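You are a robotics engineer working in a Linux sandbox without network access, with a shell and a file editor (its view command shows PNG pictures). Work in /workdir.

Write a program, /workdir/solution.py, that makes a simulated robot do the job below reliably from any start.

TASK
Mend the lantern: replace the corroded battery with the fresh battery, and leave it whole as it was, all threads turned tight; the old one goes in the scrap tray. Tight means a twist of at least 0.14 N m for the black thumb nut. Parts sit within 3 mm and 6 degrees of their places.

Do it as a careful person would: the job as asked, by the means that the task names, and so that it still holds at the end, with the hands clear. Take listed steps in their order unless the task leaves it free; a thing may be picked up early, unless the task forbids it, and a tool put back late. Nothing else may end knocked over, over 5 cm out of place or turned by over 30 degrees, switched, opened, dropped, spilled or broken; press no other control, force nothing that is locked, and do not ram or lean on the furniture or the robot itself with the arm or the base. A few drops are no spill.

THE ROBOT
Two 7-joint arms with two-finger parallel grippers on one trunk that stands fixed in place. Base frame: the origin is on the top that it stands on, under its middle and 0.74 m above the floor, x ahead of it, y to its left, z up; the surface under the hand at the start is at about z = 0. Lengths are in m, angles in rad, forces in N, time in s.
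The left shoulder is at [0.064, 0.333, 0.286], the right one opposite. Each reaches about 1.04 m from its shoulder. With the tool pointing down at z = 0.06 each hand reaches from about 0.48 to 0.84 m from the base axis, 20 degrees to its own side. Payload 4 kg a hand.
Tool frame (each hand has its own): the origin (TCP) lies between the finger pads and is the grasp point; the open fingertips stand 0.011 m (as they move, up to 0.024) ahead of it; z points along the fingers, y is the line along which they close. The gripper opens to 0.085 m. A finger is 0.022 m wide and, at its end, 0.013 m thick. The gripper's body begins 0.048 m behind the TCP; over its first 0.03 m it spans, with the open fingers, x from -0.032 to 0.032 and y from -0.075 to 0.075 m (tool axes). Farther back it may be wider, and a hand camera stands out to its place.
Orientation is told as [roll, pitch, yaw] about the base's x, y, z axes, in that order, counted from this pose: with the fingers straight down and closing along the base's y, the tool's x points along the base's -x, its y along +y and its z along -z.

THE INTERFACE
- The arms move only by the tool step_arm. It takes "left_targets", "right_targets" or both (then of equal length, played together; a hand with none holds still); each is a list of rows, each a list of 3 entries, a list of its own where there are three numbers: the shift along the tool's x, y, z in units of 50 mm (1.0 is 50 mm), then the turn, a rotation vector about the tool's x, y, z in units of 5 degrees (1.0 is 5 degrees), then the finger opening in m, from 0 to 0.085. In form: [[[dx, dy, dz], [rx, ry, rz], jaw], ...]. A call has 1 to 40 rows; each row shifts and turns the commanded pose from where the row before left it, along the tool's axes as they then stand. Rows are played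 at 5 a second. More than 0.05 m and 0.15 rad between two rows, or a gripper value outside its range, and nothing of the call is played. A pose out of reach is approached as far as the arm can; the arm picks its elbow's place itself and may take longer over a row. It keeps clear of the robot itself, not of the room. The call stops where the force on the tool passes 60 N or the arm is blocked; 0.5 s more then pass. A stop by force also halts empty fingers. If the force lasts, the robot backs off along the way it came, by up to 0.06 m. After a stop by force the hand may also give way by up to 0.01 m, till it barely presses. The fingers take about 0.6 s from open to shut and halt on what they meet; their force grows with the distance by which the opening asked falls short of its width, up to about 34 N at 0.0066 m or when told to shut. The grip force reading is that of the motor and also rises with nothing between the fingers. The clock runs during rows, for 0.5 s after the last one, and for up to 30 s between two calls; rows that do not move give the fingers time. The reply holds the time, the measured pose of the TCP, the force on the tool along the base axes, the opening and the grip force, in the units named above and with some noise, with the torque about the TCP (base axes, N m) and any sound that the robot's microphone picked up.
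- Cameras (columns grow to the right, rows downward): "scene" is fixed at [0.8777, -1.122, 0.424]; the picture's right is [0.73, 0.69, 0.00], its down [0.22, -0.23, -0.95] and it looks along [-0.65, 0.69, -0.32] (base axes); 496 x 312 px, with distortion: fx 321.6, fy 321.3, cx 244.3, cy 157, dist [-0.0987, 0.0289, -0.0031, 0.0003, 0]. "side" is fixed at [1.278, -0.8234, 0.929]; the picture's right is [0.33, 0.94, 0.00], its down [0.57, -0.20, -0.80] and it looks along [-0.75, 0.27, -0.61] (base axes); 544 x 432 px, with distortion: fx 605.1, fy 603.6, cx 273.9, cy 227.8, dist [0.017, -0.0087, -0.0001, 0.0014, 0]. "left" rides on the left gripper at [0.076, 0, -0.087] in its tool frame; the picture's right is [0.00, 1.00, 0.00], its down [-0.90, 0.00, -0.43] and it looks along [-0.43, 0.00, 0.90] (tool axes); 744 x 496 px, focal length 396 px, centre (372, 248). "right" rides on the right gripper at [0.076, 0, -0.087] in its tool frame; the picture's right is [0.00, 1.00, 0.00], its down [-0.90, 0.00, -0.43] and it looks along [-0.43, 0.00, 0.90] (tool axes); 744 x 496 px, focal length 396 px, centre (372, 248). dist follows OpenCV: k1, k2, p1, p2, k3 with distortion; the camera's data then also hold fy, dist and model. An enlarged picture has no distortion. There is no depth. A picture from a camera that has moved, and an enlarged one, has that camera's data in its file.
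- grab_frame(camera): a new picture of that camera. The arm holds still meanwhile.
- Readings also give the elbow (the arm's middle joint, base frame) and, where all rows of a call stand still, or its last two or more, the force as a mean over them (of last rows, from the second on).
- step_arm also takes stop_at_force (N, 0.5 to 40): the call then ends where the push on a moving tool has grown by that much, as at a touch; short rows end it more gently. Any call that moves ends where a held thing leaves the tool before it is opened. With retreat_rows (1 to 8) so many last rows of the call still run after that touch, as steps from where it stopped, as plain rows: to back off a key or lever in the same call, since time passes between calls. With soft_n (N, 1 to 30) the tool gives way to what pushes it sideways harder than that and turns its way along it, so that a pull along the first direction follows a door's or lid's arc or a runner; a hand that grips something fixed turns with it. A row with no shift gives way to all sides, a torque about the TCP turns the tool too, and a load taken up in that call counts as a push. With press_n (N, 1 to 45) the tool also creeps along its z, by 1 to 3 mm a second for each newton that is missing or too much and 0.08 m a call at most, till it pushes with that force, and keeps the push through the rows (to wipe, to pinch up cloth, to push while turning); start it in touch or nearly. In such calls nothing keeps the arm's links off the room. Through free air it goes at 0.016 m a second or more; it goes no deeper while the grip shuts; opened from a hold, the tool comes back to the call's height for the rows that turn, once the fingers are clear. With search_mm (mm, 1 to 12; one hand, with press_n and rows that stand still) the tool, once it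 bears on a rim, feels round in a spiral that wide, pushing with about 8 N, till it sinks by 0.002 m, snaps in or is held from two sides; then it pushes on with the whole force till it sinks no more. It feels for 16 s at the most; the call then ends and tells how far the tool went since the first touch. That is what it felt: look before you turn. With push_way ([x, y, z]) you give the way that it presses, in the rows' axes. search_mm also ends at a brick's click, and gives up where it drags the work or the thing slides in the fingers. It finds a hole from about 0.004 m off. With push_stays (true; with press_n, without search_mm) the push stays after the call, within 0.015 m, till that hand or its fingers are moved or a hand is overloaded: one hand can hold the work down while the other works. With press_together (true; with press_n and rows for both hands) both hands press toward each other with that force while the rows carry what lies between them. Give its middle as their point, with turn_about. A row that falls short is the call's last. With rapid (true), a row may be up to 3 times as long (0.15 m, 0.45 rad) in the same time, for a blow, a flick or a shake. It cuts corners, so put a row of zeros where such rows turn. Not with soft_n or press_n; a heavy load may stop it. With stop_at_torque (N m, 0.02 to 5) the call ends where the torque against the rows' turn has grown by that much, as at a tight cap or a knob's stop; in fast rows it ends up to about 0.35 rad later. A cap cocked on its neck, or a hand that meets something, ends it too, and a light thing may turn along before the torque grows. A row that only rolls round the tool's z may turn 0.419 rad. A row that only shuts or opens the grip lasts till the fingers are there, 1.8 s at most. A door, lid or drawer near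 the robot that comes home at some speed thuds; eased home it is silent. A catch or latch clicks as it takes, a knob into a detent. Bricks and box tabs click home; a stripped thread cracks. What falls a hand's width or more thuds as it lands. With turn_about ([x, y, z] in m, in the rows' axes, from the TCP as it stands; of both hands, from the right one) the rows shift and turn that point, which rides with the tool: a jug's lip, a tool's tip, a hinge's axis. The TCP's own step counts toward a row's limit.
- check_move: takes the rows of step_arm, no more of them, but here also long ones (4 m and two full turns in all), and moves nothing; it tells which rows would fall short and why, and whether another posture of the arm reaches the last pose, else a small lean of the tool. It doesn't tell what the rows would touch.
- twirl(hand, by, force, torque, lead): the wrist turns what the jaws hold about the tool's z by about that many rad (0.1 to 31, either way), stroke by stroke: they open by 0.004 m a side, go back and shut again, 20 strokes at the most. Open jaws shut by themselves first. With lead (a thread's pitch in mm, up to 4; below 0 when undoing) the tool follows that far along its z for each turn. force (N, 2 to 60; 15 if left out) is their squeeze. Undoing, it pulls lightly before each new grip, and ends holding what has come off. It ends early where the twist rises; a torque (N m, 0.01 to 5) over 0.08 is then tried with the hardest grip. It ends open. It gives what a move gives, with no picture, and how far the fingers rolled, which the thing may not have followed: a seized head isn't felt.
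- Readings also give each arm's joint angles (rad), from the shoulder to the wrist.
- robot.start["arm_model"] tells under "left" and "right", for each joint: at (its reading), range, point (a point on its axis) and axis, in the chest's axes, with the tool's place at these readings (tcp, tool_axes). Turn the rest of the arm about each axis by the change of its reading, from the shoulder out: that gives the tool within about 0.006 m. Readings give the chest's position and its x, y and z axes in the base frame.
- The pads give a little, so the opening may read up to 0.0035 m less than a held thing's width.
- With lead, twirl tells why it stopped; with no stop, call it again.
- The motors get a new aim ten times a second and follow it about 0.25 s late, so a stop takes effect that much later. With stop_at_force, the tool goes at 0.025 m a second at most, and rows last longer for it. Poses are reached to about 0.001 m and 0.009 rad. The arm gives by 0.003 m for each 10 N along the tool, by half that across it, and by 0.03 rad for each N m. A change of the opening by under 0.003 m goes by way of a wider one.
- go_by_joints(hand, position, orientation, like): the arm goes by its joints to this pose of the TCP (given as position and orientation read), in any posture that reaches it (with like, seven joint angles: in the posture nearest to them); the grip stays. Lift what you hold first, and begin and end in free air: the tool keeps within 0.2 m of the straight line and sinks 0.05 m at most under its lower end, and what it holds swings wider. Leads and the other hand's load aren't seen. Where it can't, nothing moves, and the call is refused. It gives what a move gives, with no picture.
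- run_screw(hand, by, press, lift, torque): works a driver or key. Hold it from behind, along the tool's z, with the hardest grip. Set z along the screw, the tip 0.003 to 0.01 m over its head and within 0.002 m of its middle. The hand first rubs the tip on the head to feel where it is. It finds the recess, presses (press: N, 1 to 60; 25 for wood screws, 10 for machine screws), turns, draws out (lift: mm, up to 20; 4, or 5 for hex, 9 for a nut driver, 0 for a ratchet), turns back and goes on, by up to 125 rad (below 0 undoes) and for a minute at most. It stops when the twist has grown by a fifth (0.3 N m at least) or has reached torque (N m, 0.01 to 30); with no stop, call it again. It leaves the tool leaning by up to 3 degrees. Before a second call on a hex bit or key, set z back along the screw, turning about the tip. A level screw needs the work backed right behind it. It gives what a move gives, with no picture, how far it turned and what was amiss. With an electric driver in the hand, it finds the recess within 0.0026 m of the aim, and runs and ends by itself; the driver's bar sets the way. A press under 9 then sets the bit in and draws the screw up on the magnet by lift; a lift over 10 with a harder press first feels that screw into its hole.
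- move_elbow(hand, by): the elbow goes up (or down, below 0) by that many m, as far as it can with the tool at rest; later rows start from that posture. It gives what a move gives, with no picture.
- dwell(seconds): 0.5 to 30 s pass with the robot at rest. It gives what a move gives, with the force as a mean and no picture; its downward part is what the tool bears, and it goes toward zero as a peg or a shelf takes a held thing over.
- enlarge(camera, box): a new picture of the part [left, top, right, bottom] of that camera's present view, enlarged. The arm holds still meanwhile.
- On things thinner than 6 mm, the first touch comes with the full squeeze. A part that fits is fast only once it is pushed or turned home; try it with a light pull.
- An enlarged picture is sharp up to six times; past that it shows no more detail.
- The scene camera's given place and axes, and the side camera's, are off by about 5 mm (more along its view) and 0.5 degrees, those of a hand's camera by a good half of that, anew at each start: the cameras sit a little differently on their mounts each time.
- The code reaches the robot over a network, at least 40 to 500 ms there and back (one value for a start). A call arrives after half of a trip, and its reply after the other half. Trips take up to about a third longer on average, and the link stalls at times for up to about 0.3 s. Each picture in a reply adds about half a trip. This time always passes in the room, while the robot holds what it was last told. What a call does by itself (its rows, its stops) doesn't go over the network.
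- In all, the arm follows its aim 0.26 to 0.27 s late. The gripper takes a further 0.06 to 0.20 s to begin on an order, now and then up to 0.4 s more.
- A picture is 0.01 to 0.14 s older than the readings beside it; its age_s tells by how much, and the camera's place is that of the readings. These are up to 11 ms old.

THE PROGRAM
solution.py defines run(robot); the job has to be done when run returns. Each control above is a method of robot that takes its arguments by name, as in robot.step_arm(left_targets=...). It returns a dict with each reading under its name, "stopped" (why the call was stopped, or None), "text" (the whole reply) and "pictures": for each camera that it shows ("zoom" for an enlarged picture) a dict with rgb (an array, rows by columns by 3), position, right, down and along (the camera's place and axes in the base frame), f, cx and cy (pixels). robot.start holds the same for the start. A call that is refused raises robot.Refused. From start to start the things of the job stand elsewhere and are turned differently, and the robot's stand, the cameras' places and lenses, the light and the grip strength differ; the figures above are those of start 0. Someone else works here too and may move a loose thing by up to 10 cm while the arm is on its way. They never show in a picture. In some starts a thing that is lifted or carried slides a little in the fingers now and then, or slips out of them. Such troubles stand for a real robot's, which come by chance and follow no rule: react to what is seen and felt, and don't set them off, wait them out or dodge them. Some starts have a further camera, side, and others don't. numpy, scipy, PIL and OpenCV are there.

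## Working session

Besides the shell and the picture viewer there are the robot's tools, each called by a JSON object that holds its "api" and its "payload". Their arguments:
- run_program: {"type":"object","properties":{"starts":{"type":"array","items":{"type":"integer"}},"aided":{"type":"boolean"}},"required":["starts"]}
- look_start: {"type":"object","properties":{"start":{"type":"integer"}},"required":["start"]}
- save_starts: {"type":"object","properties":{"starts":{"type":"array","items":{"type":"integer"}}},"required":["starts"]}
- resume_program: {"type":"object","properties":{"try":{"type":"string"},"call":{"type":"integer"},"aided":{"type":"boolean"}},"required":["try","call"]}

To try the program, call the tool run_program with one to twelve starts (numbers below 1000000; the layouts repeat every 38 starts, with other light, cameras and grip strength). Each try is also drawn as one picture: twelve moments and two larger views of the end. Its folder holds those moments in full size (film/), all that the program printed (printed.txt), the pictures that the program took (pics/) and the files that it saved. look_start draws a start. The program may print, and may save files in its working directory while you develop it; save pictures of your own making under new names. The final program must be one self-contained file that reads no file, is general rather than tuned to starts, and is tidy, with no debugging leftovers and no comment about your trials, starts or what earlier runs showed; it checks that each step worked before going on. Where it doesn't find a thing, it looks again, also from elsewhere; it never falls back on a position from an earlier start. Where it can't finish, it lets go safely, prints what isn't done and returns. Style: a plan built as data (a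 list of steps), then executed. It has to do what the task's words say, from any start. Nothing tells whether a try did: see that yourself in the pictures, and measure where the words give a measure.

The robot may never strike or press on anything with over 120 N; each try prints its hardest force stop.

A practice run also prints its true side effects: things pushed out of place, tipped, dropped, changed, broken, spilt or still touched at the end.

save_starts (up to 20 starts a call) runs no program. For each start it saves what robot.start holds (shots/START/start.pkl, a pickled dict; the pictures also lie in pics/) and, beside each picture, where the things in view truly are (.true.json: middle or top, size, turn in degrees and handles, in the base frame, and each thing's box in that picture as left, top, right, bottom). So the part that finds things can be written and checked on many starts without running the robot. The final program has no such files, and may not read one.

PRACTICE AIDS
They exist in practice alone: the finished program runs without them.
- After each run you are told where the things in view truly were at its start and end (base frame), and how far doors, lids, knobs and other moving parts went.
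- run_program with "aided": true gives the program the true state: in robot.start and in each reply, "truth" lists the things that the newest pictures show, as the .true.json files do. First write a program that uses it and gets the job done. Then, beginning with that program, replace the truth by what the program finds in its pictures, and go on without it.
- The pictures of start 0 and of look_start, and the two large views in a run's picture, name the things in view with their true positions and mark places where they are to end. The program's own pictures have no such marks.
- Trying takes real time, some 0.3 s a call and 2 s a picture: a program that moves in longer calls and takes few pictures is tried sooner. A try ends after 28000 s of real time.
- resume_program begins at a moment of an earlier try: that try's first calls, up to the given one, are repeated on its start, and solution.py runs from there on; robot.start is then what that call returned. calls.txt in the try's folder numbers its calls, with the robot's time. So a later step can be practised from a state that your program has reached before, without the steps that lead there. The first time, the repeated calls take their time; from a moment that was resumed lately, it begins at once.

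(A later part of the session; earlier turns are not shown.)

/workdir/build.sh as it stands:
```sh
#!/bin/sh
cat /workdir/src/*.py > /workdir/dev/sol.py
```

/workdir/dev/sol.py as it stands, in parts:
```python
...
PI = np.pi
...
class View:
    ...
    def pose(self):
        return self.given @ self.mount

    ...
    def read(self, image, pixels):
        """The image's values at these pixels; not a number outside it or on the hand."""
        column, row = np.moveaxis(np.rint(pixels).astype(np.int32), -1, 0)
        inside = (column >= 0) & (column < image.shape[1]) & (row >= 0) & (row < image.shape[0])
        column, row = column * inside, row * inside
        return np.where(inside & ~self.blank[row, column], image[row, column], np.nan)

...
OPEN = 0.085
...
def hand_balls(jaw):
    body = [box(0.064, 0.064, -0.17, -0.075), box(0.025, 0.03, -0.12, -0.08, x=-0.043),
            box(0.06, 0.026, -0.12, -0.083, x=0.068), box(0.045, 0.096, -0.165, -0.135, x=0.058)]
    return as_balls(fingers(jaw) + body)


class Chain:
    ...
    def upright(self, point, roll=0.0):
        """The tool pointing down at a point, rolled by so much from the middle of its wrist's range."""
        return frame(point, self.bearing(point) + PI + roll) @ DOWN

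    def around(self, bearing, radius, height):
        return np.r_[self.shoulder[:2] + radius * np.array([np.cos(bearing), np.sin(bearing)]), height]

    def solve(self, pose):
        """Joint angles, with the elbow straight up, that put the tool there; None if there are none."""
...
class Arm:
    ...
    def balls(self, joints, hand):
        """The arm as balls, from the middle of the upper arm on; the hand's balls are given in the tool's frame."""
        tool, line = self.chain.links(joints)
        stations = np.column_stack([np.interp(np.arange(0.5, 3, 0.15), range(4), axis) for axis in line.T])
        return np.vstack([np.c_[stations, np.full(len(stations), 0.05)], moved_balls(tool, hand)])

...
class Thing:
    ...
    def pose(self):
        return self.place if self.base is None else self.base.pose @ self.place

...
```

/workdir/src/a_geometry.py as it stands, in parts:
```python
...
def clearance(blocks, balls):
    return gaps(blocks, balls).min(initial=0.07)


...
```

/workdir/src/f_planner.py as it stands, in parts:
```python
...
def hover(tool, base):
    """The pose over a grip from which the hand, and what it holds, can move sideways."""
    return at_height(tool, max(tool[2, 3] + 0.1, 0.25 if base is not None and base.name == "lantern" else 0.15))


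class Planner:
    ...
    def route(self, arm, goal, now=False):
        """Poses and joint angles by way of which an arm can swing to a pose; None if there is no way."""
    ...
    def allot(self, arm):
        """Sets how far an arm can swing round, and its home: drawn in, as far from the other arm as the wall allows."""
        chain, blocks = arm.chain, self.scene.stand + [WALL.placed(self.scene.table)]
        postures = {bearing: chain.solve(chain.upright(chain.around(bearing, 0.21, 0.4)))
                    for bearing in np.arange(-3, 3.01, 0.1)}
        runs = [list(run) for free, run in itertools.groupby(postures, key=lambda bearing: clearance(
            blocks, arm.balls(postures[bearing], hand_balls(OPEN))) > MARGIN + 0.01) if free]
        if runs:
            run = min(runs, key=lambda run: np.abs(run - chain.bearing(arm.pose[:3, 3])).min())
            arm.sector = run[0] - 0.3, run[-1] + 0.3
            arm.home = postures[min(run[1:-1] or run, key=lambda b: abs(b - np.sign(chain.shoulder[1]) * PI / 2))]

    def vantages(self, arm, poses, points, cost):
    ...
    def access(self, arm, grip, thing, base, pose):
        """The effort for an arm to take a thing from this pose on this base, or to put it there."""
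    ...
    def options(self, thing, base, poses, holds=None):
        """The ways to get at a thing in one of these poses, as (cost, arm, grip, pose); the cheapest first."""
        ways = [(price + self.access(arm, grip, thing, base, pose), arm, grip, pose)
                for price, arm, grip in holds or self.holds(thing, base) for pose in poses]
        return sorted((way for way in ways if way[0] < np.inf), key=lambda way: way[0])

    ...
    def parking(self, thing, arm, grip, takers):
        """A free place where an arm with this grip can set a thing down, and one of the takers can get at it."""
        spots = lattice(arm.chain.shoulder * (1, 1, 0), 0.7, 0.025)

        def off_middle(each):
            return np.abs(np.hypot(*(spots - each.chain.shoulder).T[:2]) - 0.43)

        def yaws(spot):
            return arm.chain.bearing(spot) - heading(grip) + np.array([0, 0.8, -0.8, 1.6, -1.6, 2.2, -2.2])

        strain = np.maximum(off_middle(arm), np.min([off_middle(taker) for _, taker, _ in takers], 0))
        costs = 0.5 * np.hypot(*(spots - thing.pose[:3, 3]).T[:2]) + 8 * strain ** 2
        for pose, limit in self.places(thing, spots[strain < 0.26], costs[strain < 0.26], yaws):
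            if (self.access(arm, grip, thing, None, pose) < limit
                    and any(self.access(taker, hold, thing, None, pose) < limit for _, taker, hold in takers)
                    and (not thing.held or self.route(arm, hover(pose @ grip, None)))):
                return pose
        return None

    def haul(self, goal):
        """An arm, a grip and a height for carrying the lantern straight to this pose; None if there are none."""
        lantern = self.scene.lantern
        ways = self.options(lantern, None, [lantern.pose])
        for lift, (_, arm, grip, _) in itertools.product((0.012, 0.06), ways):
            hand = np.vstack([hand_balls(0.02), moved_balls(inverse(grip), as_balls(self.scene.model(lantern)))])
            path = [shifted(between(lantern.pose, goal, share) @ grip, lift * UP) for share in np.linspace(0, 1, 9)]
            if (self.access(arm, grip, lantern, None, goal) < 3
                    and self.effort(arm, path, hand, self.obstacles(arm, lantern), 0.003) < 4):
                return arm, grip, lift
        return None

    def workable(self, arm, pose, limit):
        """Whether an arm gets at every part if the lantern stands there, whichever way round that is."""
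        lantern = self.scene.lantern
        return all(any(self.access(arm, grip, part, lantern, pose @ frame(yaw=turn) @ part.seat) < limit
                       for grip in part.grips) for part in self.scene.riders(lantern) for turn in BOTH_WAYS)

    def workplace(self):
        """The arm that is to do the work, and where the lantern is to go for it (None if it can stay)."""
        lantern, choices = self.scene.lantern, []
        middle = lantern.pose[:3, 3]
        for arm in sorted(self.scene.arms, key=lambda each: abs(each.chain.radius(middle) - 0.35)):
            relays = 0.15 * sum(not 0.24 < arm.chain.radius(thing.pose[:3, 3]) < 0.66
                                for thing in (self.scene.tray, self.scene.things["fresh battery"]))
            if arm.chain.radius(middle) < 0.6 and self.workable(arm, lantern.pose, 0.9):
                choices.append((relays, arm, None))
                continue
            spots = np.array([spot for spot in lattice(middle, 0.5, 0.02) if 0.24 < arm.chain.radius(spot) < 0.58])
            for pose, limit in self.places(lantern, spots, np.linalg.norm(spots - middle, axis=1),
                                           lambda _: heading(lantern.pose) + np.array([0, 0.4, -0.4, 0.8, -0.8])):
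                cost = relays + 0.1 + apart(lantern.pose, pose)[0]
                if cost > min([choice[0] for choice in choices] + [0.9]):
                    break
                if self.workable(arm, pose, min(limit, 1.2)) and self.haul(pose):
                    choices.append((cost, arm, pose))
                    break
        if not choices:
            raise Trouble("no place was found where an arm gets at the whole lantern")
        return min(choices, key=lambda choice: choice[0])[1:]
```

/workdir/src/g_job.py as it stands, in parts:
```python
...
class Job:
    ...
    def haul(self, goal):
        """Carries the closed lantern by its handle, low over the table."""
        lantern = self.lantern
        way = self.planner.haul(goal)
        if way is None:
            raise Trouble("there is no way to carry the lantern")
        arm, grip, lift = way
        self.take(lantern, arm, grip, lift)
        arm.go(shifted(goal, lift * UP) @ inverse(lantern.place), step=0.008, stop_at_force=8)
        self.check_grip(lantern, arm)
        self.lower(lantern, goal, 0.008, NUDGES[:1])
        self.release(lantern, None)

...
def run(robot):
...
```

```bash
cd /workdir && python - <<'E'
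p='src/f_planner.py'; s=open(p).read()
s=s.replace('''            arm.home = postures[min(run[1:-1] or run, key=lambda b: abs(b - np.sign(chain.shoulder[1]) * PI / 2))]
''','''            outward = np.sign(chain.shoulder[1]) * PI / 2
            bearing = min(run[1:-1] or run, key=lambda each: abs(each - outward))
            stretched = chain.solve(chain.upright(chain.around(bearing, 0.38, 0.4)))
            roomy = abs(bearing - outward) < 0.3 and clearance(blocks, arm.balls(stretched, hand_balls(OPEN))) > 0.06
            arm.home = stretched if roomy else postures[bearing]
''')
s=s.replace('''                    and any(self.access(taker, hold, thing, None, pose) < limit for _, taker, hold in takers)
''','''                    and any(self.access(taker, hold, thing, None, pose) < limit
                            and (taker is arm or self.route(taker, hover(pose @ hold, None))) for _, taker, hold in takers)
''')
s=s.replace('''    def haul(self, goal):
        """An arm, a grip and a height for carrying the lantern straight to this pose; None if there are none."""
        lantern = self.scene.lantern
        ways = self.options(lantern, None, [lantern.pose])
''','''    def haul(self, goal, ways):
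        """Of these ways to take the lantern, an arm, a grip and a height to carry it straight to a pose; or None."""
        lantern = self.scene.lantern
''')
s=s.replace('''        middle = lantern.pose[:3, 3]
        for arm in sorted''','''        middle, ways = lantern.pose[:3, 3], self.options(lantern, None, [lantern.pose])
        for arm in sorted''')
s=s.replace("if self.workable(arm, pose, min(limit, 1.2)) and self.haul(pose):","if self.haul(pose, ways) and self.workable(arm, pose, min(limit, 1.2)):")
open(p,'w').write(s)
p='src/g_job.py'; s=open(p).read()
s=s.replace("way = self.planner.haul(goal)","way = self.planner.haul(goal, self.planner.options(lantern, None, [lantern.pose]))")
open(p,'w').write(s)
E
./build.sh; cd dev; time timeout 550 python -u fake.py "[5,25,30,31,27,17,2,9,22,29,35,36]" > /tmp/f.txt 2>&1; cut -c1-250 /tmp/f.txt
```

```text
5 OK t=1337 pics 89 cpu 36 5 W=r d0.31 r0.53 fir>r(0.56,-0.30) sec>r(0.61,-0.35) hoo>r(0.54,-0.10) glo>r(0.34,-0.43) dec>r(0.09,0.12) bar>r(0.64,-0.25) 
25 OK t=1489 pics 92 cpu 57 5 W=l d0.00 r0.52 fir>l(0.29,-0.19) sec>l(-0.21,0.03) hoo>l(-0.29,0.11) glo>l(0.36,0.13) dec>l(-0.36,0.26) bar>l(-0.11,0.11) cor>l(-0.19,0.23) 
   30 make room to work on the lantern : no place was found where an arm gets at the whole lantern
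   30 make room to work on the lantern : no place was found where an arm gets at the whole lantern
   31 make room to work on the lantern : no place was found where an arm gets at the whole lantern
   30 make room to work on the lantern : no place was found where an arm gets at the whole lantern
30 FAIL t=104 pics 12 cpu 46 5  
   31 make room to work on the lantern : no place was found where an arm gets at the whole lantern
   31 make room to work on the lantern : no place was found where an arm gets at the whole lantern
31 FAIL t=135 pics 13 cpu 49 6  
17 OK t=1390 pics 92 cpu 29 5 W=r d0.07 r0.27 fir>r(0.48,-0.36) sec>r(0.36,-0.06) hoo>r(0.28,0.02) glo>r(0.33,-0.63) dec>r(0.11,0.12) bar>r(-0.22,-0.03) fre>r(0.28,-0.48) 
2 OK t=1280 pics 86 cpu 23 5 W=r d0.00 r0.30 fir>r(0.48,-0.36) sec>r(0.33,-0.11) hoo>r(0.31,-0.58) glo>r(0.56,-0.41) dec>r(0.21,0.04) bar>r(0.08,0.09) fre>r(0.43,-0.46) 
9 OK t=1330 pics 89 cpu 24 5 W=r d0.08 r0.26 fir>r(0.46,-0.58) sec>r(0.54,-0.48) hoo>r(0.26,0.02) glo>r(0.44,-0.66) dec>r(0.11,0.12) bar>r(0.56,-0.58) 
(27, 99, None) CRASH [('put_in', 1414), ('bring', 1285), ('first_grip', 964), ('parking', 1001), ('access', 942), ('effort', 833), ('posture', 827), ('solve', 526)] TimeoutError()
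22 OK t=1344 pics 89 cpu 28 5 W=r d0.10 r0.27 fir>r(0.46,-0.28) sec>r(0.11,0.09) hoo>r(0.61,-0.28) glo>r(0.36,-0.48) dec>r(-0.21,-0.03) bar>r(0.39,-0.36) 
35 OK t=1356 pics 89 cpu 45 5 W=r d0.09 r0.27 fir>r(0.46,-0.25) sec>r(0.46,-0.33) hoo>r(0.56,-0.33) glo>r(0.14,0.07) dec>r(-0.21,-0.03) bar>r(0.04,0.12) 
   29 put in the fresh battery : the arm found no way
36 OK t=1447 pics 93 cpu 37 6 W=r d0.04 r0.27 fir>r(0.41,-0.23) sec>r(0.18,0.04) hoo>r(0.06,0.14) glo>r(0.43,-0.31) dec>r(-0.22,-0.03) bar>r(0.56,-0.36) fre>r(0.33,-0.61) 
   29 put in the fresh battery : the arm found no way
(29, 99, None) CRASH [('put_in', 1414), ('bring', 1294), ('put', 66), ('put', 1257), ('look_at', 1143), ('<genexpr>', 1141), ('vantages', 906), ('route', 853)] TimeoutError()
real	5m23.761s
user	10m2.497s
sys	0m0.729s
```

View /workdir/pics/t.png

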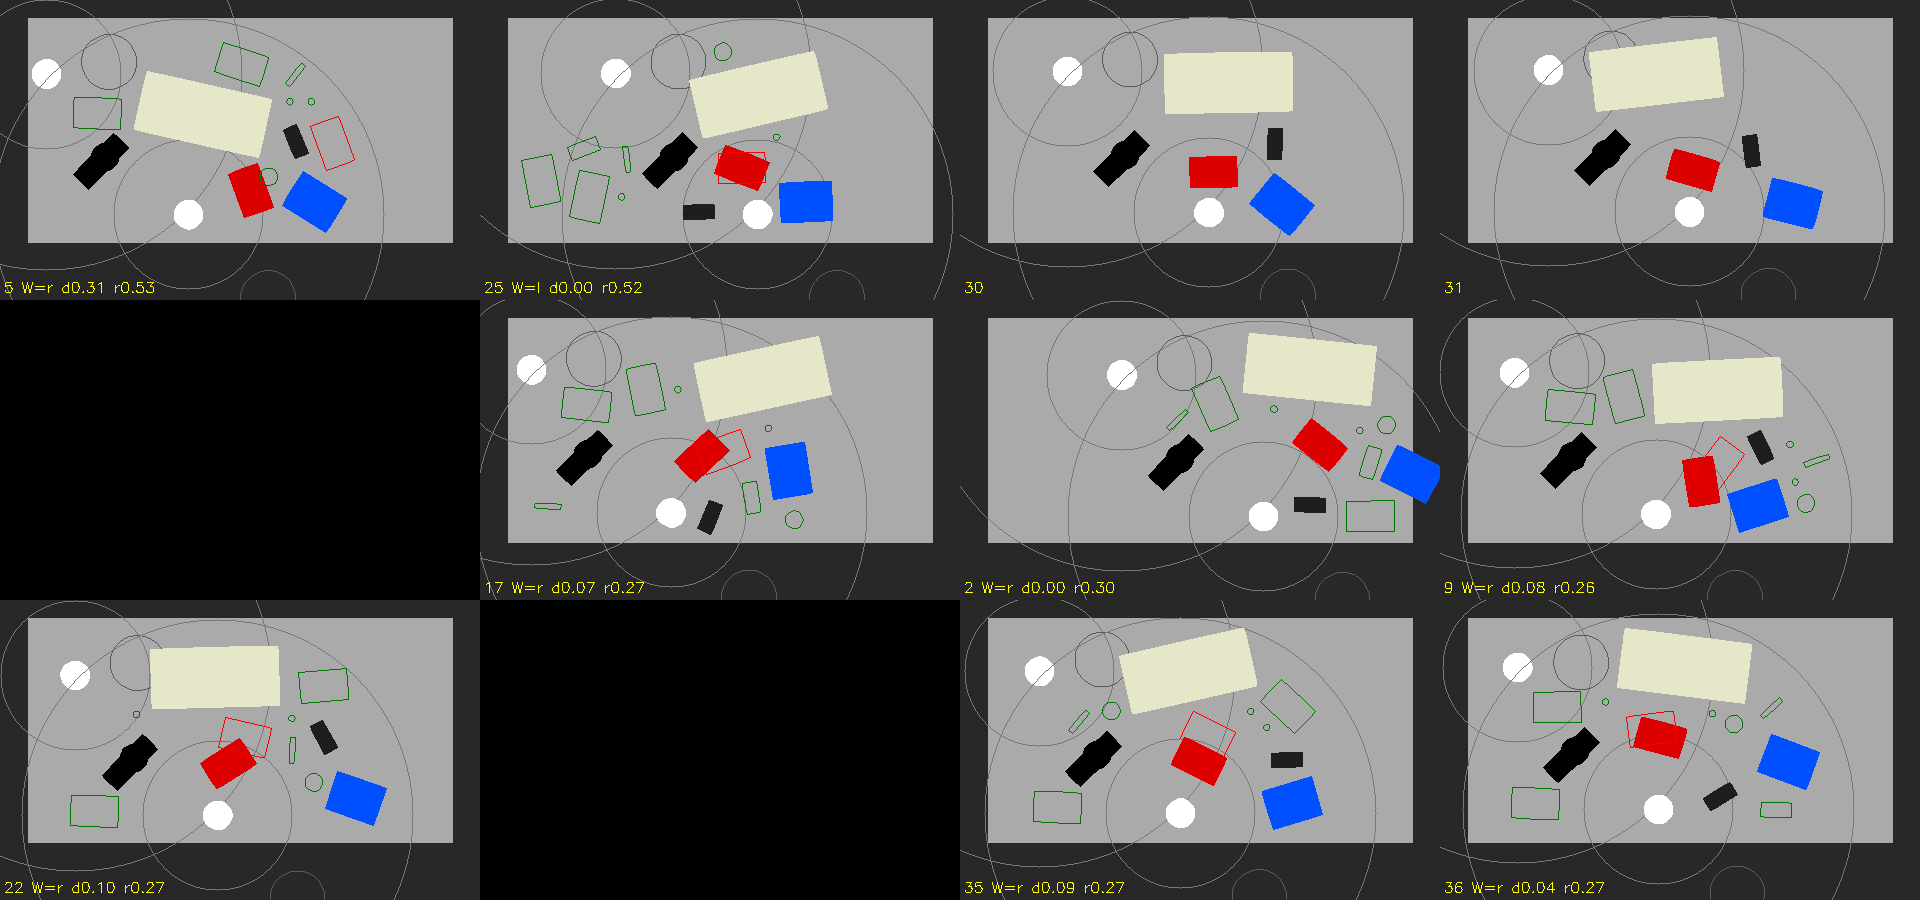

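```bash
cd /workdir && ls && wc -l src/*.py && cat build.sh && cat src/a_geometry.py src/b_things.py
```

```text
build.sh
dev
lay.py
mont.py
ov.py
ov.txt
pics
runs
shots
solution.py
src
start0
tile.py
  202 src/a_geometry.py
   25 src/b_things.py
  210 src/c_vision.py
  190 src/d_body.py
  160 src/e_scene.py
  259 src/f_planner.py
  433 src/g_job.py
 1479 total
#!/bin/sh
cat /workdir/src/*.py > /workdir/dev/sol.py
"""Mend the lantern: swap its corroded battery for the fresh one and close it up tight again."""
import copy
import heapq
import itertools
from functools import lru_cache

import cv2
import numpy as np
from scipy.spatial.transform import Rotation

PI = np.pi
UP = np.array([0.0, 0.0, 1.0])


# ---------------------------------------------------------------- frames and solids

def twist(six):
    """The frame for a shift and a rotation vector."""
    pose = np.eye(4)
    pose[:3, :3] = cv2.Rodrigues(np.array(six[3:], float))[0]
    pose[:3, 3] = six[:3]
    return pose


def untwist(pose):
    return np.r_[pose[:3, 3], Rotation.from_matrix(pose[:3, :3]).as_rotvec()]


def frame(xyz=(0, 0, 0), yaw=0.0, pitch=0.0, roll=0.0):
    return twist([*xyz, 0, 0, yaw]) @ twist([0, 0, 0, 0, pitch, 0]) @ twist([0, 0, 0, roll, 0, 0])


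def inverse(pose):
    back = np.eye(4)
    back[:3, :3] = pose[:3, :3].T
    back[:3, 3] = -pose[:3, 3] @ pose[:3, :3]
    return back


def carry(pose, points):
    return np.asarray(points, float) @ pose[:3, :3].T + pose[:3, 3]


def shifted(pose, by):
    moved = pose.copy()
    moved[:3, 3] += by
    return moved


def at_height(pose, z):
    return shifted(pose, UP * (z - pose[2, 3]))


def heading(pose):
    return np.arctan2(pose[1, 0], pose[0, 0])


def wrap(angle):
    return (angle + PI) % (2 * PI) - PI


def apart(one, other):
    """Distance and angle between two frames."""
    gap = untwist(inverse(one) @ other)
    return np.linalg.norm(gap[:3]), np.linalg.norm(gap[3:])


def between(one, other, share):
    """The frame that lies this share of the way from one frame to the other."""
    return one @ twist(share * untwist(inverse(one) @ other))


def ramp(value, low, high):
    return np.clip((value - low) / (high - low), 0, 1)


class Block:
    """A box whose upright edges may be rounded, up to a cylinder.

    Its outline is looked for in pictures if it has a colour, drawn in by `taper` at the foot.
    A solid block stops hands, an opaque one hides things.
    """

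    def __init__(self, pose, size, corner=0.0, colour=None, taper=0.0, solid=True, opaque=None):
        self.pose, self.half, self.corner = pose, np.array(size, float) / 2, corner
        self.colour, self.taper, self.solid = colour, taper, solid
        self.opaque = solid if opaque is None else opaque
        self.bounds = pose[:3, 3] + np.outer((-1, 1), np.abs(pose[:3, :3]) @ self.half)

    def placed(self, pose):
        return Block(pose @ self.pose, 2 * self.half, self.corner, self.colour, self.taper, self.solid, self.opaque)

    def local(self, points):
        return (points - self.pose[:3, 3]) @ self.pose[:3, :3]

    def ring(self, count):
        """Points spread evenly round the block at half its height, and the outward directions there (own axes)."""
        steps = np.linspace(0, PI / 2, 9)
        corners = [(self.half[:2] - self.corner) * signs + self.corner * np.array([np.cos(a), np.sin(a)])
                   for quarter, signs in enumerate([(1, 1), (-1, 1), (-1, -1), (1, -1)])
                   for a in steps + quarter * PI / 2]
        corners = np.array(corners + corners[:1])
        sides = np.diff(corners, axis=0)
        lengths = np.linalg.norm(sides, axis=1)
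        ends = np.cumsum(lengths)
        along = (np.arange(count) + 0.5) / count * ends[-1]
        side = np.searchsorted(ends, along)
        way = sides[side] / lengths[side, None]
        points = corners[side + 1] - way * (ends[side] - along)[:, None]
        return np.c_[points, np.zeros(count)], np.c_[way[:, 1], -way[:, 0], np.zeros(count)]

    def grid(self, spacing):
        """Points all through the block."""
        lines = [np.linspace(-h, h, int(2 * h / spacing) + 2) for h in self.half]
        points = np.stack(np.meshgrid(*lines), -1).reshape(-1, 3)
        if self.corner >= self.half[:2].max():
            points[:, :2] /= np.maximum(np.hypot(*points.T[:2]) / self.corner, 1)[:, None]
        return carry(self.pose, points)

    def distance(self, points):
        out = np.abs(self.local(points)) - self.half
        x, y = out[..., 0] + self.corner, out[..., 1] + self.corner
        side = np.hypot(np.maximum(x, 0), np.maximum(y, 0)) + np.minimum(np.maximum(x, y), 0) - self.corner
        z = out[..., 2]
        return np.hypot(np.maximum(side, 0), np.maximum(z, 0)) + np.minimum(np.maximum(side, z), 0)

    def entry(self, eye, points, grow=0.0):
        """How far along each way from the eye to a point this block is entered: 0 to 1, or infinity."""
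        start = self.local(eye)
        way = self.local(points) - start
        way = np.where(np.abs(way) < 1e-9, 1e-9, way)
        half = np.maximum(self.half + grow, 1e-5)
        one, other = (-half - start) / way, (half - start) / way
        first, last = np.minimum(one, other).max(-1), np.maximum(one, other).min(-1)
        if self.corner >= self.half[:2].max():
            a = (way[..., :2] ** 2).sum(-1)
            b = (way[..., :2] * start[..., :2]).sum(-1)
            square = b * b - a * ((start[..., :2] ** 2).sum(-1) - half[0] ** 2)
            root = np.sqrt(np.maximum(square, 0))
            first = np.maximum(first, (-b - root) / a)
            last = np.where(square > 0, np.minimum(last, (root - b) / a), -1.0)
        return np.where((first < last) & (last > 0) & (first < 1), np.maximum(first, 0), np.inf)


def box(length, width, low, high, x=0.0, y=0.0, **kind):
    return Block(frame((x, y, (low + high) / 2)), (length, width, high - low), **kind)


def disc(diameter, low, high, x=0.0, y=0.0, **kind):
    return box(diameter, diameter, low, high, x, y, corner=diameter / 2, **kind)


def rod(start, end, radius):
    start, end = np.asarray(start, float), np.asarray(end, float)
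    way = end - start
    pose = frame((start + end) / 2, np.arctan2(way[1], way[0]), np.arctan2(np.hypot(*way[:2]), way[2]))
    return Block(pose, (2 * radius, 2 * radius, np.linalg.norm(way)), corner=radius)


def open_box(length, width, height, wall, floor, corner, **look):
    """A box that is open at the top: its outline, floor and four walls."""
    return ([box(length, width, 0, height, corner=corner, solid=False, **look),
             box(length - corner, width - corner, 0, floor)]
            + [box(wall, width - corner, 0, height, x=side * (length - wall) / 2) for side in (-1, 1)]
            + [box(length - corner, wall, 0, height, y=side * (width - wall) / 2) for side in (-1, 1)])


def near(blocks, points, within):
    """The numbers of the blocks that may come this near to the box round the points."""
    bounds = np.reshape([block.bounds for block in blocks], (-1, 2, 3))
    return np.flatnonzero(((bounds[:, 0] < points.max(0) + within) & (bounds[:, 1] > points.min(0) - within)).all(1))


def hidden(blocks, eye, points, grow=0.0):
    covered = np.zeros(len(points), bool)
    for index in near(blocks, np.vstack([points, eye]), grow):
        if blocks[index].opaque:
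            covered |= blocks[index].entry(eye, points, grow) < 1
    return covered


def gaps(blocks, balls):
    """The gap between each block and the nearest of these balls (x, y, z, radius); wide gaps count as 0.07 m."""
    found = np.full(len(blocks), 0.07)
    for group in (balls[balls[:, 3] > 0], balls[balls[:, 3] == 0]):
        for index in near(blocks, group[:, :3], 0.07 + group[:, 3].max()) if len(group) else ():
            if blocks[index].solid:
                found[index] = (blocks[index].distance(group[:, :3]) - group[:, 3]).min(initial=found[index])
    return found


def clearance(blocks, balls):
    return gaps(blocks, balls).min(initial=0.07)


def as_balls(blocks):
    points = np.vstack([block.grid(0.02) for block in blocks if block.solid])
    return np.c_[points, np.zeros(len(points))]


def moved_balls(pose, balls):
    return np.c_[carry(pose, balls[:, :3]), balls[:, 3]]


# ---------------------------------------------------------------- the things of the job

STUD = 0.064
LANTERN = (open_box(0.1542, 0.0994, 0.068, 0.0035, 0.005, 0.01, colour="red", taper=0.004)
           + [disc(0.008, 0, 0.159, x=side * STUD) for side in (-1, 1)])
HOOD = ([box(0.156, 0.1, 0.009, 0.015, colour="red"), disc(0.066, 0, 0.009),
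         box(0.057, 0.013, 0.035, 0.044, corner=0.002, colour="dark")]
        + [box(0.008, 0.013, 0.015, 0.035, x=side * 0.0245) for side in (-1, 1)])
DECK = [box(0.156, 0.1, 0.0005, 0.004, colour="light"), disc(0.068, 0.004, 0.01), disc(0.024, 0.004, 0.066)]
GLOBE = [disc(0.0525, 0, 0.07, colour="shade", taper=-0.003, solid=False), disc(0.058, 0, 0.07, opaque=False),
         disc(0.0525, 0.07, 0.07, colour="shade", solid=False), disc(0.0585, 0.07, 0.07, colour="glint", solid=False)]
NUT = [disc(0.0215, 0.006, 0.018, colour="dark"), disc(0.014, 0, 0.006),
       disc(0.0052, 0.018, 0.018, colour="shade", solid=False)]
BAR = [box(0.016, 0.086, 0, 0.014, colour="yellow", taper=0.0005)]
POLES = [box(0.0145, 0.0145, 0.047, 0.047, x=0.0407, y=y, colour=colour, solid=False)
         for y, colour in ((-0.0133, "red"), (0.0133, "blue"))]
FRESH = [box(0.102, 0.0465, 0, 0.047, corner=0.002, colour="dark")] + POLES
CORRODED = [box(0.102, 0.0465, 0, 0.047, corner=0.002, colour="any")] + POLES
TRAY = open_box(0.169, 0.129, 0.032, 0.003, 0.004, 0.01, colour="blue", taper=0.002)
LEAFLET = [Block(frame((0, -0.029, 0.1325), roll=1.1), (0.42, 0.297, 0.002), colour="any"),
           box(0.42, 0.12, 0, 0.15, y=0.037, opaque=False)]
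TABLE = [box(1.4, 0.74, -0.001, 0, colour="light", solid=False)]
WALL = box(4, 0.2, -0.74, 1.5, y=0.47, opaque=False)
```

```bash
cd /workdir && cat src/c_vision.py src/d_body.py
```

```text
# ---------------------------------------------------------------- finding things in pictures

FLAT = np.array([0.03, 0.03, 1e-5, 1e-5, 1e-5, 0.5])
IN_HAND = np.array([0.005, 0.005, 0.004, 0.06, 0.06, 0.06])
MOUNT_PLAY = np.array([0.003, 0.003, 0.004, 0.006, 0.006, 0.006])


def tone(rgb, colour):
    """A value that is higher on a thing of that colour than beside it, by about 1 at a clear edge."""
    r, g, b = np.moveaxis(np.log(rgb + np.float32(10)), -1, 0)
    if colour == "red":
        return ramp(r - g, 0.4, 0.8)
    if colour == "blue":
        return ramp(b - r, 0.25, 0.6)
    if colour == "green":
        return ramp(g - r, 0.2, 0.5)
    if colour == "yellow":
        return ramp(g - b, 0.45, 0.9) * ramp(r - g, 0.75, 0.55) * ramp(r - g, -0.1, 0.05)
    if colour == "dark":
        return 2 * np.maximum(4.9 - np.maximum(np.maximum(r, g), b), 0) * ramp(np.abs(r - b), 0.7, 0.25)
    return np.minimum(np.minimum(r, g), b) * {"light": 5, "any": 4, "glint": 12, "shade": -12}[colour]


def contrast(inside, outside, colour):
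    step = np.nan_to_num(inside - outside)
    return np.clip(np.abs(step) if colour == "any" else step, -0.5, 1)


class View:
    """One picture, with the hand that took it blanked out."""

    def __init__(self, picture, mount=np.eye(4), fingers=(), arms=()):
        self.rgb, self.mount, self.arms = picture["rgb"], mount, list(arms)
        self.given = np.eye(4)
        self.given[:3] = np.column_stack([picture[key] for key in ("right", "down", "along", "position")])
        self.focal = picture["f"], picture.get("fy", picture["f"])
        self.centre = picture["cx"], picture["cy"]
        self.distortion = picture.get("dist")
        blank = np.zeros(self.rgb.shape[:2], np.uint8)
        for block in fingers:
            pixels = self.project(block.grid(0.01))
            pixels = pixels[pixels[:, 0] > -1e4].astype(np.int32)
            if len(pixels) > 2:
                cv2.fillConvexPoly(blank, cv2.convexHull(pixels), 1)
        self.blank = cv2.dilate(blank, np.ones((13, 13), np.uint8)) > 0

    @property
    def pose(self):
        return self.given @ self.mount

    @property
    def eye(self):
        return self.pose[:3, 3]

    def project(self, points):
        local = carry(inverse(self.pose), points)
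        depth = np.maximum(local[..., 2], 1e-3)
        x, y, valid = local[..., 0] / depth, local[..., 1] / depth, depth > 0.02
        if self.distortion is not None:
            k1, k2, p1, p2, k3 = self.distortion
            r2 = x * x + y * y
            k = 1 + r2 * (k1 + r2 * (k2 + r2 * k3))
            x, y = x * k + 2 * p1 * x * y + p2 * (r2 + 2 * x * x), y * k + p1 * (r2 + 2 * y * y) + 2 * p2 * x * y
            valid &= r2 < 1.6
        pixels = np.stack([x * self.focal[0] + self.centre[0] - 0.5, y * self.focal[1] + self.centre[1] - 0.5], -1)
        return np.where(valid[..., None], pixels, -1e4)

    def read(self, image, pixels):
        """The image's values at these pixels; not a number outside it or on the hand."""
        column, row = np.moveaxis(np.rint(pixels).astype(np.int32), -1, 0)
        inside = (column >= 0) & (column < image.shape[1]) & (row >= 0) & (row < image.shape[0])
        column, row = column * inside, row * inside
        return np.where(inside & ~self.blank[row, column], image[row, column], np.nan)

    def shows(self, points, blocks=()):
        """Which of these points are in the picture with nothing in front of them."""
        towards = self.eye - points
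        lifted = points + 0.003 * towards / np.linalg.norm(towards, axis=1)[:, None]
        return ((self.read(self.blank, self.project(points)) == 0)
                & ~hidden(list(blocks) + self.arms, self.eye, lifted, 0.0005))


def outline(block, eye, count):
    """The block's outline as seen from an eye (or from many): points and outward directions in the block's axes."""
    points, outward = block.ring(count)
    top, foot = points + block.half[2] * UP, points - block.half[2] * UP - block.taper * outward
    facing = ((eye[..., None, :] - top) * (2 * block.half[2] * outward - block.taper * UP)).sum(-1) > 0
    return np.where(facing[..., None], foot, top), outward


def edges(view, block, cover, reach):
    """Where the picture has edges near the block's outline.

    Gives points of the outline, how far off the edge is (pixels; not a number if there is none) and how many pixels
    it comes nearer for each metre that the point moves.
    """
    size = block.half[:2].sum() * view.focal[0] / np.linalg.norm(view.eye - block.pose[:3, 3])
    points, outward = outline(block, block.local(view.eye), int(np.clip(size / 2, 12, 72)))
    points, outward = carry(block.pose, points), outward @ block.pose[:3, :3].T
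    shown = view.shows(points, [other for other in cover if block.distance(other.pose[:3, 3]) > 0])
    points, outward = points[shown], outward[shown]
    if not len(points):
        return points, np.zeros(0), points
    pixels = view.project(points)
    slope = np.stack([view.project(points + 1e-5 * axis) - pixels for axis in np.eye(3)], -1) / 1e-5
    along = np.einsum("nij,nj->ni", slope, np.cross(outward, block.pose[:3, 2]))
    normal = np.c_[-along[:, 1], along[:, 0]] / np.linalg.norm(along, axis=1)[:, None]
    normal *= np.sign(np.einsum("ni,nij,nj->n", normal, slope, outward))[:, None]
    steps = np.arange(-reach - 3, reach + 4)
    line = (pixels[:, None] + steps[:, None] * normal[:, None]).astype(np.float32)
    beside = (along / np.linalg.norm(along, axis=1)[:, None])[:, None].astype(np.float32)
    rgb = np.mean([cv2.remap(view.rgb, line + side * beside, None, cv2.INTER_LINEAR, borderMode=cv2.BORDER_REPLICATE)
                   for side in (-1, 0, 1)], 0)
    value = tone(rgb, block.colour) + view.read(view.blank, line)
    inside, outside = value[:, 1:-5] + value[:, 2:-4], value[:, 4:-2] + value[:, 5:-1]
    strength = contrast(inside / 2, outside / 2, block.colour)
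    sharpness = np.linalg.norm(rgb[:, 2:-4] - rgb[:, 4:-2], axis=2)
    merit = (strength + 0.2 * sharpness / (sharpness.max(1)[:, None] + 1)) * (1 - 0.4 * np.abs(steps[3:-3]) / reach)
    best, each = merit.argmax(1), np.arange(len(points))
    window = rgb[each[:, None], best[:, None] + np.arange(7)]
    within, without = window[:, :2].mean(1), window[:, 5:].mean(1)
    share = np.einsum("nkc,nc->nk", window[:, 1:6] - without[:, None], within - without)
    share = np.clip(share / (((within - without) ** 2).sum(1)[:, None] + 1), 0, 1)
    off = np.where(strength[each, best] > 0.3, steps[best + 3] - 2.5 + share.sum(1), np.nan)
    return points, off, np.einsum("ni,nij->nj", normal, slope)


def leverage(pose, points, pull):
    """How the pixel offsets answer to a small shift and turn of a frame that carries the points."""
    local = pull @ pose[:3, :3]
    return np.c_[local, np.cross(carry(inverse(pose), points), local)]


class Match:
    """A model fitted to the edges in some views, starting from a guess that is off by about `play`.

    With calibrate, the mount of the camera that took the views is fitted as well.
    """

    def __init__(self, blocks, guess, views, cover, play=FLAT, reaches=(14, 8, 4, 3), calibrate=False):
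        self.pose = guess
        for reach in reaches:
            placed = [block.placed(self.pose) for block in blocks]
            rows, offs = [np.zeros((0, 12))], [np.zeros(0)]
            for view, block in itertools.product(views, placed):
                if block.colour:
                    points, off, pull = edges(view, block, placed + cover, reach)
                    rows.append(np.c_[leverage(self.pose, points, pull), -leverage(view.pose, points, pull) * calibrate])
                    offs.append(off)
            rows, offs = np.vstack(rows), np.concatenate(offs)
            self.shown = len(offs)
            rows, offs = rows[np.isfinite(offs)], offs[np.isfinite(offs)]
            stiffness = 1 / np.r_[play, MOUNT_PLAY] ** 2
            drift = np.r_[untwist(inverse(guess) @ self.pose), untwist(views[0].mount) * calibrate]
            change = np.zeros(12)
            for width in np.array([1, 0.5, 0.3, 0.2]) * reach:
                weights = 1 / (1 + ((offs - rows @ change) / width) ** 2) ** 2
                firmness = rows.T * weights @ rows + np.diag(stiffness)
                change = np.linalg.solve(firmness, rows.T @ (weights * offs) - stiffness * drift)
            self.pose = self.pose @ twist(change[:6])
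            if calibrate:
                for view in views:
                    view.mount = view.mount @ twist(change[6:])
        self.hits = int((np.abs(offs - rows @ change) < 1.5).sum())
        self.share = self.hits / max(self.shown, 1)
        self.worth = self.hits * self.share
        self.doubt = np.sqrt(np.diag(np.linalg.inv(firmness)))[:6]

    @property
    def good(self):
        return self.share > 0.5 and self.hits >= 10 and self.doubt[:2].max() < 0.002


def main_block(blocks):
    return max(blocks, key=lambda b: (bool(b.colour), round(b.half[0] * b.half[1], 5), b.pose[2, 3]))


def candidates(blocks, views, places, grain, count=5):
    """The poses, upright at some of these places, in which the model's main outline matches the views best."""
    block = main_block(blocks)
    span = 2 * PI if block.pose[:2, 3].any() else PI
    turns = 1 if block.corner >= block.half[:2].max() else int(span * np.hypot(*block.half[:2]) / grain) + 1
    images = [cv2.blur(tone(view.rgb, block.colour), (3, 3)) for view in views]

    def score(yaw, spots, points):
        turned, total = block.placed(frame(yaw=yaw)), np.zeros(len(spots))
        for view, image in zip(views, images):
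            edge, outward = outline(turned, turned.local(view.eye - spots), points)
            inside, outside = (view.read(image, view.project(carry(turned.pose, edge + side * grain * outward)
                                                             + spots[:, None])) for side in (-0.8, 0.8))
            total += contrast(inside, outside, block.colour).mean(1)
        return total

    found = []
    for yaw in np.arange(turns) * span / turns:
        spots = places[np.argsort(-score(yaw, places, 10))[:max(60, len(places) // 30)]]
        found += zip(-score(yaw, spots, 48), spots.tolist(), [yaw] * len(spots))
    poses = []
    for _, spot, yaw in sorted(found)[:1500]:
        if len(poses) < count and all(np.linalg.norm(pose[:3, 3] - spot) > 2.5 * grain
                                      or abs(np.sin(heading(pose) - yaw)) > 0.4 for pose in poses):
            poses.append(frame(spot, yaw))
    return poses


def lattice(middle, reach, spacing):
    line = np.arange(-reach, reach + 1e-6, spacing)
    return np.array([(x, y, 0) for x in line for y in line]) + middle


# ---------------------------------------------------------------- the robot's own body

DOWN = np.diag([-1.0, 1.0, -1.0, 1.0])
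WRIST = 0.31
OPEN = 0.085
POST = [disc(0.09, 0, 0.09), box(0.19, 0.07, 0.07, 0.125, x=-0.018), rod((0, 0, 0.1), (-0.175, 0, 0.8), 0.022),
        box(0.14, 0.15, 0.75, 0.88, x=-0.14)]


def finger_tip(jaw):
    """How far the finger tips stand ahead of the tool's origin."""
    return np.sqrt(0.0575 ** 2 - (jaw / 2 - 0.0055) ** 2) - 0.033


def fingers(jaw):
    tip = finger_tip(jaw)
    return [part for side in (-1, 1) for part in (
        box(0.022, 0.013, tip - 0.04, tip, y=side * (jaw / 2 + 0.0065)),
        box(0.027, 0.022, tip - 0.05, tip - 0.026, y=side * (jaw / 2 + 0.011)),
        box(0.038, 0.036, tip - 0.07, tip - 0.042, y=side * (jaw / 2 + 0.018)),
        box(0.038, 0.075, -0.095, -0.05, y=side * 0.0375))]


@lru_cache(None)
def hand_balls(jaw):
    body = [box(0.064, 0.064, -0.17, -0.075), box(0.025, 0.03, -0.12, -0.08, x=-0.043),
            box(0.06, 0.026, -0.12, -0.083, x=0.068), box(0.045, 0.096, -0.165, -0.135, x=0.058)]
    return as_balls(fingers(jaw) + body)


class Chain:
    """The joints of one arm, from robot.start["arm_model"]."""

    def __init__(self, model, chest):
        self.rest, self.range = np.array(model["at"]), np.array(model["range"])
        self.points = carry(chest, model["point"])
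        self.axes = np.array(model["axis"]) @ chest[:3, :3].T
        self.axes /= np.linalg.norm(self.axes, axis=1)[:, None]
        self.screws = np.zeros((7, 4, 4))
        self.screws[:, :3, :3] = np.cross(np.eye(3), self.axes[:, None])
        self.screws[:, :3, 3] = np.cross(self.points, self.axes)
        self.tool = frame(carry(chest, model["tcp"]))
        self.tool[:3, :3] = chest[:3, :3] @ np.array(model["tool_axes"]).T
        self.shoulder = np.r_[self.points[0, :2], self.points[1, 2]]
        self.sense = np.sign(self.axes[0, 2])

    def forward(self, joints):
        """The tool's pose, and a point and the direction of each joint's axis."""
        angles = (joints - self.rest)[:, None, None]
        turns = np.eye(4) + np.sin(angles) * self.screws + (1 - np.cos(angles)) * (self.screws @ self.screws)
        poses = np.array(list(itertools.accumulate(turns, np.matmul)))
        points, axes = (np.einsum("nij,nj->ni", poses[:, :3, :3], each) for each in (self.points, self.axes))
        return poses[-1] @ self.tool, points + poses[:, :3, 3], axes

    def span(self, pose):
        """The distance from shoulder to wrist."""
        return np.linalg.norm(pose[:3, 3] - WRIST * pose[:3, 2] - self.shoulder)

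    def bearing(self, point):
        return np.arctan2(point[1] - self.shoulder[1], point[0] - self.shoulder[0])

    def radius(self, point):
        return np.hypot(*(point - self.shoulder)[:2])

    def upright(self, point, roll=0.0):
        """The tool pointing down at a point, rolled by so much from the middle of its wrist's range."""
        return frame(point, self.bearing(point) + PI + roll) @ DOWN

    def around(self, bearing, radius, height):
        return np.r_[self.shoulder[:2] + radius * np.array([np.cos(bearing), np.sin(bearing)]), height]

    def solve(self, pose):
        """Joint angles, with the elbow straight up, that put the tool there; None if there are none."""
        if not 0.252 < self.span(pose) < 0.705:
            return None
        bearing = self.bearing(pose[:3, 3] - WRIST * pose[:3, 2])
        roll = wrap(heading(pose) - bearing)
        joints = np.array([self.sense * bearing, 0.2, 0, 1.7, 0, 1.24, self.sense * roll])
        for _ in range(25):
            tool, points, axes = self.forward(joints)
            error = np.r_[pose[:3, 3] - tool[:3, 3], cv2.Rodrigues(pose[:3, :3] @ tool[:3, :3].T)[0].ravel()]
            if np.abs(error).max() < 5e-4:
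                joints = wrap(joints)
                usable = ((joints > self.range[:, 0]) & (joints < self.range[:, 1])).all() and abs(joints[6]) < 2.6
                return joints if usable else None
            slope = np.vstack([np.cross(axes, tool[:3, 3] - points).T, axes.T]) * [1, 1, 0, 1, 1, 1, 1]
            change = slope.T @ np.linalg.solve(slope @ slope.T + 1e-5 * np.eye(6), error)
            joints = joints + change * min(1, 0.5 / np.abs(change).max())
        return None

    def links(self, joints):
        """The tool's pose, and the moving links as a line through shoulder, elbow, wrist and hand."""
        tool, points, _ = self.forward(joints)
        return tool, np.array([self.shoulder, points[3], points[5], carry(tool, (0, 0, -0.17))])

    def column(self):
        return [disc(0.094, 0, 0.2, *self.shoulder[:2]), disc(0.125, 0.2, 0.34, *self.shoulder[:2])]


class Trouble(Exception):
    """Something did not go as planned. The step may be tried again."""


class Arm:
    """Moves one arm and keeps its readings."""

    base = None

    def __init__(self, robot, side):
        self.robot, self.side = robot, side
        chest = frame(robot.start["chest position"])
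        chest[:3, :3] = np.transpose(robot.start["chest axes"])
        self.chain = Chain(robot.start["arm_model"][side], chest)
        self.note(robot.start)
        self.jaw = min(self.width, OPEN)
        self.lens = inverse(self.pose) @ View(robot.start["pictures"][side]).given
        self.mount, self.view, self.home, self.sector = np.eye(4), None, self.joints, (-PI, PI)

    def note(self, reply):
        roll, pitch, yaw = reply[f"{self.side}_orientation"]
        self.pose = frame(reply[f"{self.side}_position"], yaw, pitch, roll) @ DOWN
        self.joints = np.array(reply[f"{self.side}_joint angles"])
        self.width = reply[f"{self.side}_grip_width"]
        self.force = np.array(reply.get(f"{self.side}_mean force", reply[f"{self.side}_contact_force"]))
        return bool(reply["stopped"])

    def solids(self, joints):
        """Upper arm, forearm, wrist and hand."""
        tool, line = self.chain.links(joints)
        return ([rod(start, end, 0.055) for start, end in zip(line, line[1:])]
                + [rod(line[-1], carry(tool, (0, 0, 0.02)), 0.09)])

    def balls(self, joints, hand):
        """The arm as balls, from the middle of the upper arm on; the hand's balls are given in the tool's frame."""
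        tool, line = self.chain.links(joints)
        stations = np.column_stack([np.interp(np.arange(0.5, 3, 0.15), range(4), axis) for axis in line.T])
        return np.vstack([np.c_[stations, np.full(len(stations), 0.05)], moved_balls(tool, hand)])

    def row(self, shift=(0, 0, 0), turn=(0, 0, 0)):
        return [(np.array(shift) / 0.05).tolist(), (np.degrees(turn) / 5).tolist(), float(self.jaw)]

    def still(self, count=1):
        return [self.row()] * count

    def rise(self, height):
        return [self.row(shift=height * self.pose[2, :3])]

    def roll(self, angle, step=0.4):
        """Rows that turn the hand, anticlockwise as seen from above."""
        count = int(np.ceil(abs(angle) / step))
        return [self.row(turn=(0, 0, -angle / count))] * count

    def play(self, rows, **options):
        """Plays rows; tells whether the call was stopped early."""
        return self.note(self.robot.step_arm(**{f"{self.side}_targets": rows}, **options))

    def grip(self, jaw):
        self.jaw = jaw
        self.play(self.still(2))

    def line(self, goal, step=0.02, **options):
        distance, angle = apart(self.pose, goal)
        count = int(min(max(distance / step, angle / 0.07), 38)) + 1
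        poses = [between(self.pose, goal, k / count) for k in range(count + 1)]
        rows = [self.row(*np.split(untwist(inverse(one) @ other), 2)) for one, other in zip(poses, poses[1:])]
        return self.play(rows + self.still(), **options)

    def go(self, goal, **options):
        """Goes straight to a pose, and expects to meet nothing."""
        if self.line(goal, **options) or apart(self.pose, goal)[0] > 0.01:
            raise Trouble("the hand was stopped on its way")

    def settle(self, goal, within=0.0005):
        for _ in range(4):
            distance, angle = apart(self.pose, goal)
            if distance < within and angle < 0.008:
                return
            self.go(goal, stop_at_force=6)

    def touch(self, depth, step=0.002, force=3):
        """Goes down by this much at most; tells whether something was met."""
        return self.line(shifted(self.pose, -depth * UP), step, stop_at_force=force)

    def swing(self, pose, joints):
        orientation = Rotation.from_matrix((pose @ DOWN)[:3, :3]).as_euler("xyz")
        if self.note(self.robot.go_by_joints(hand=self.side, position=pose[:3, 3].tolist(),
                                             orientation=orientation.tolist(), like=joints.tolist())):
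            raise Trouble("the arm was stopped on its way")
```

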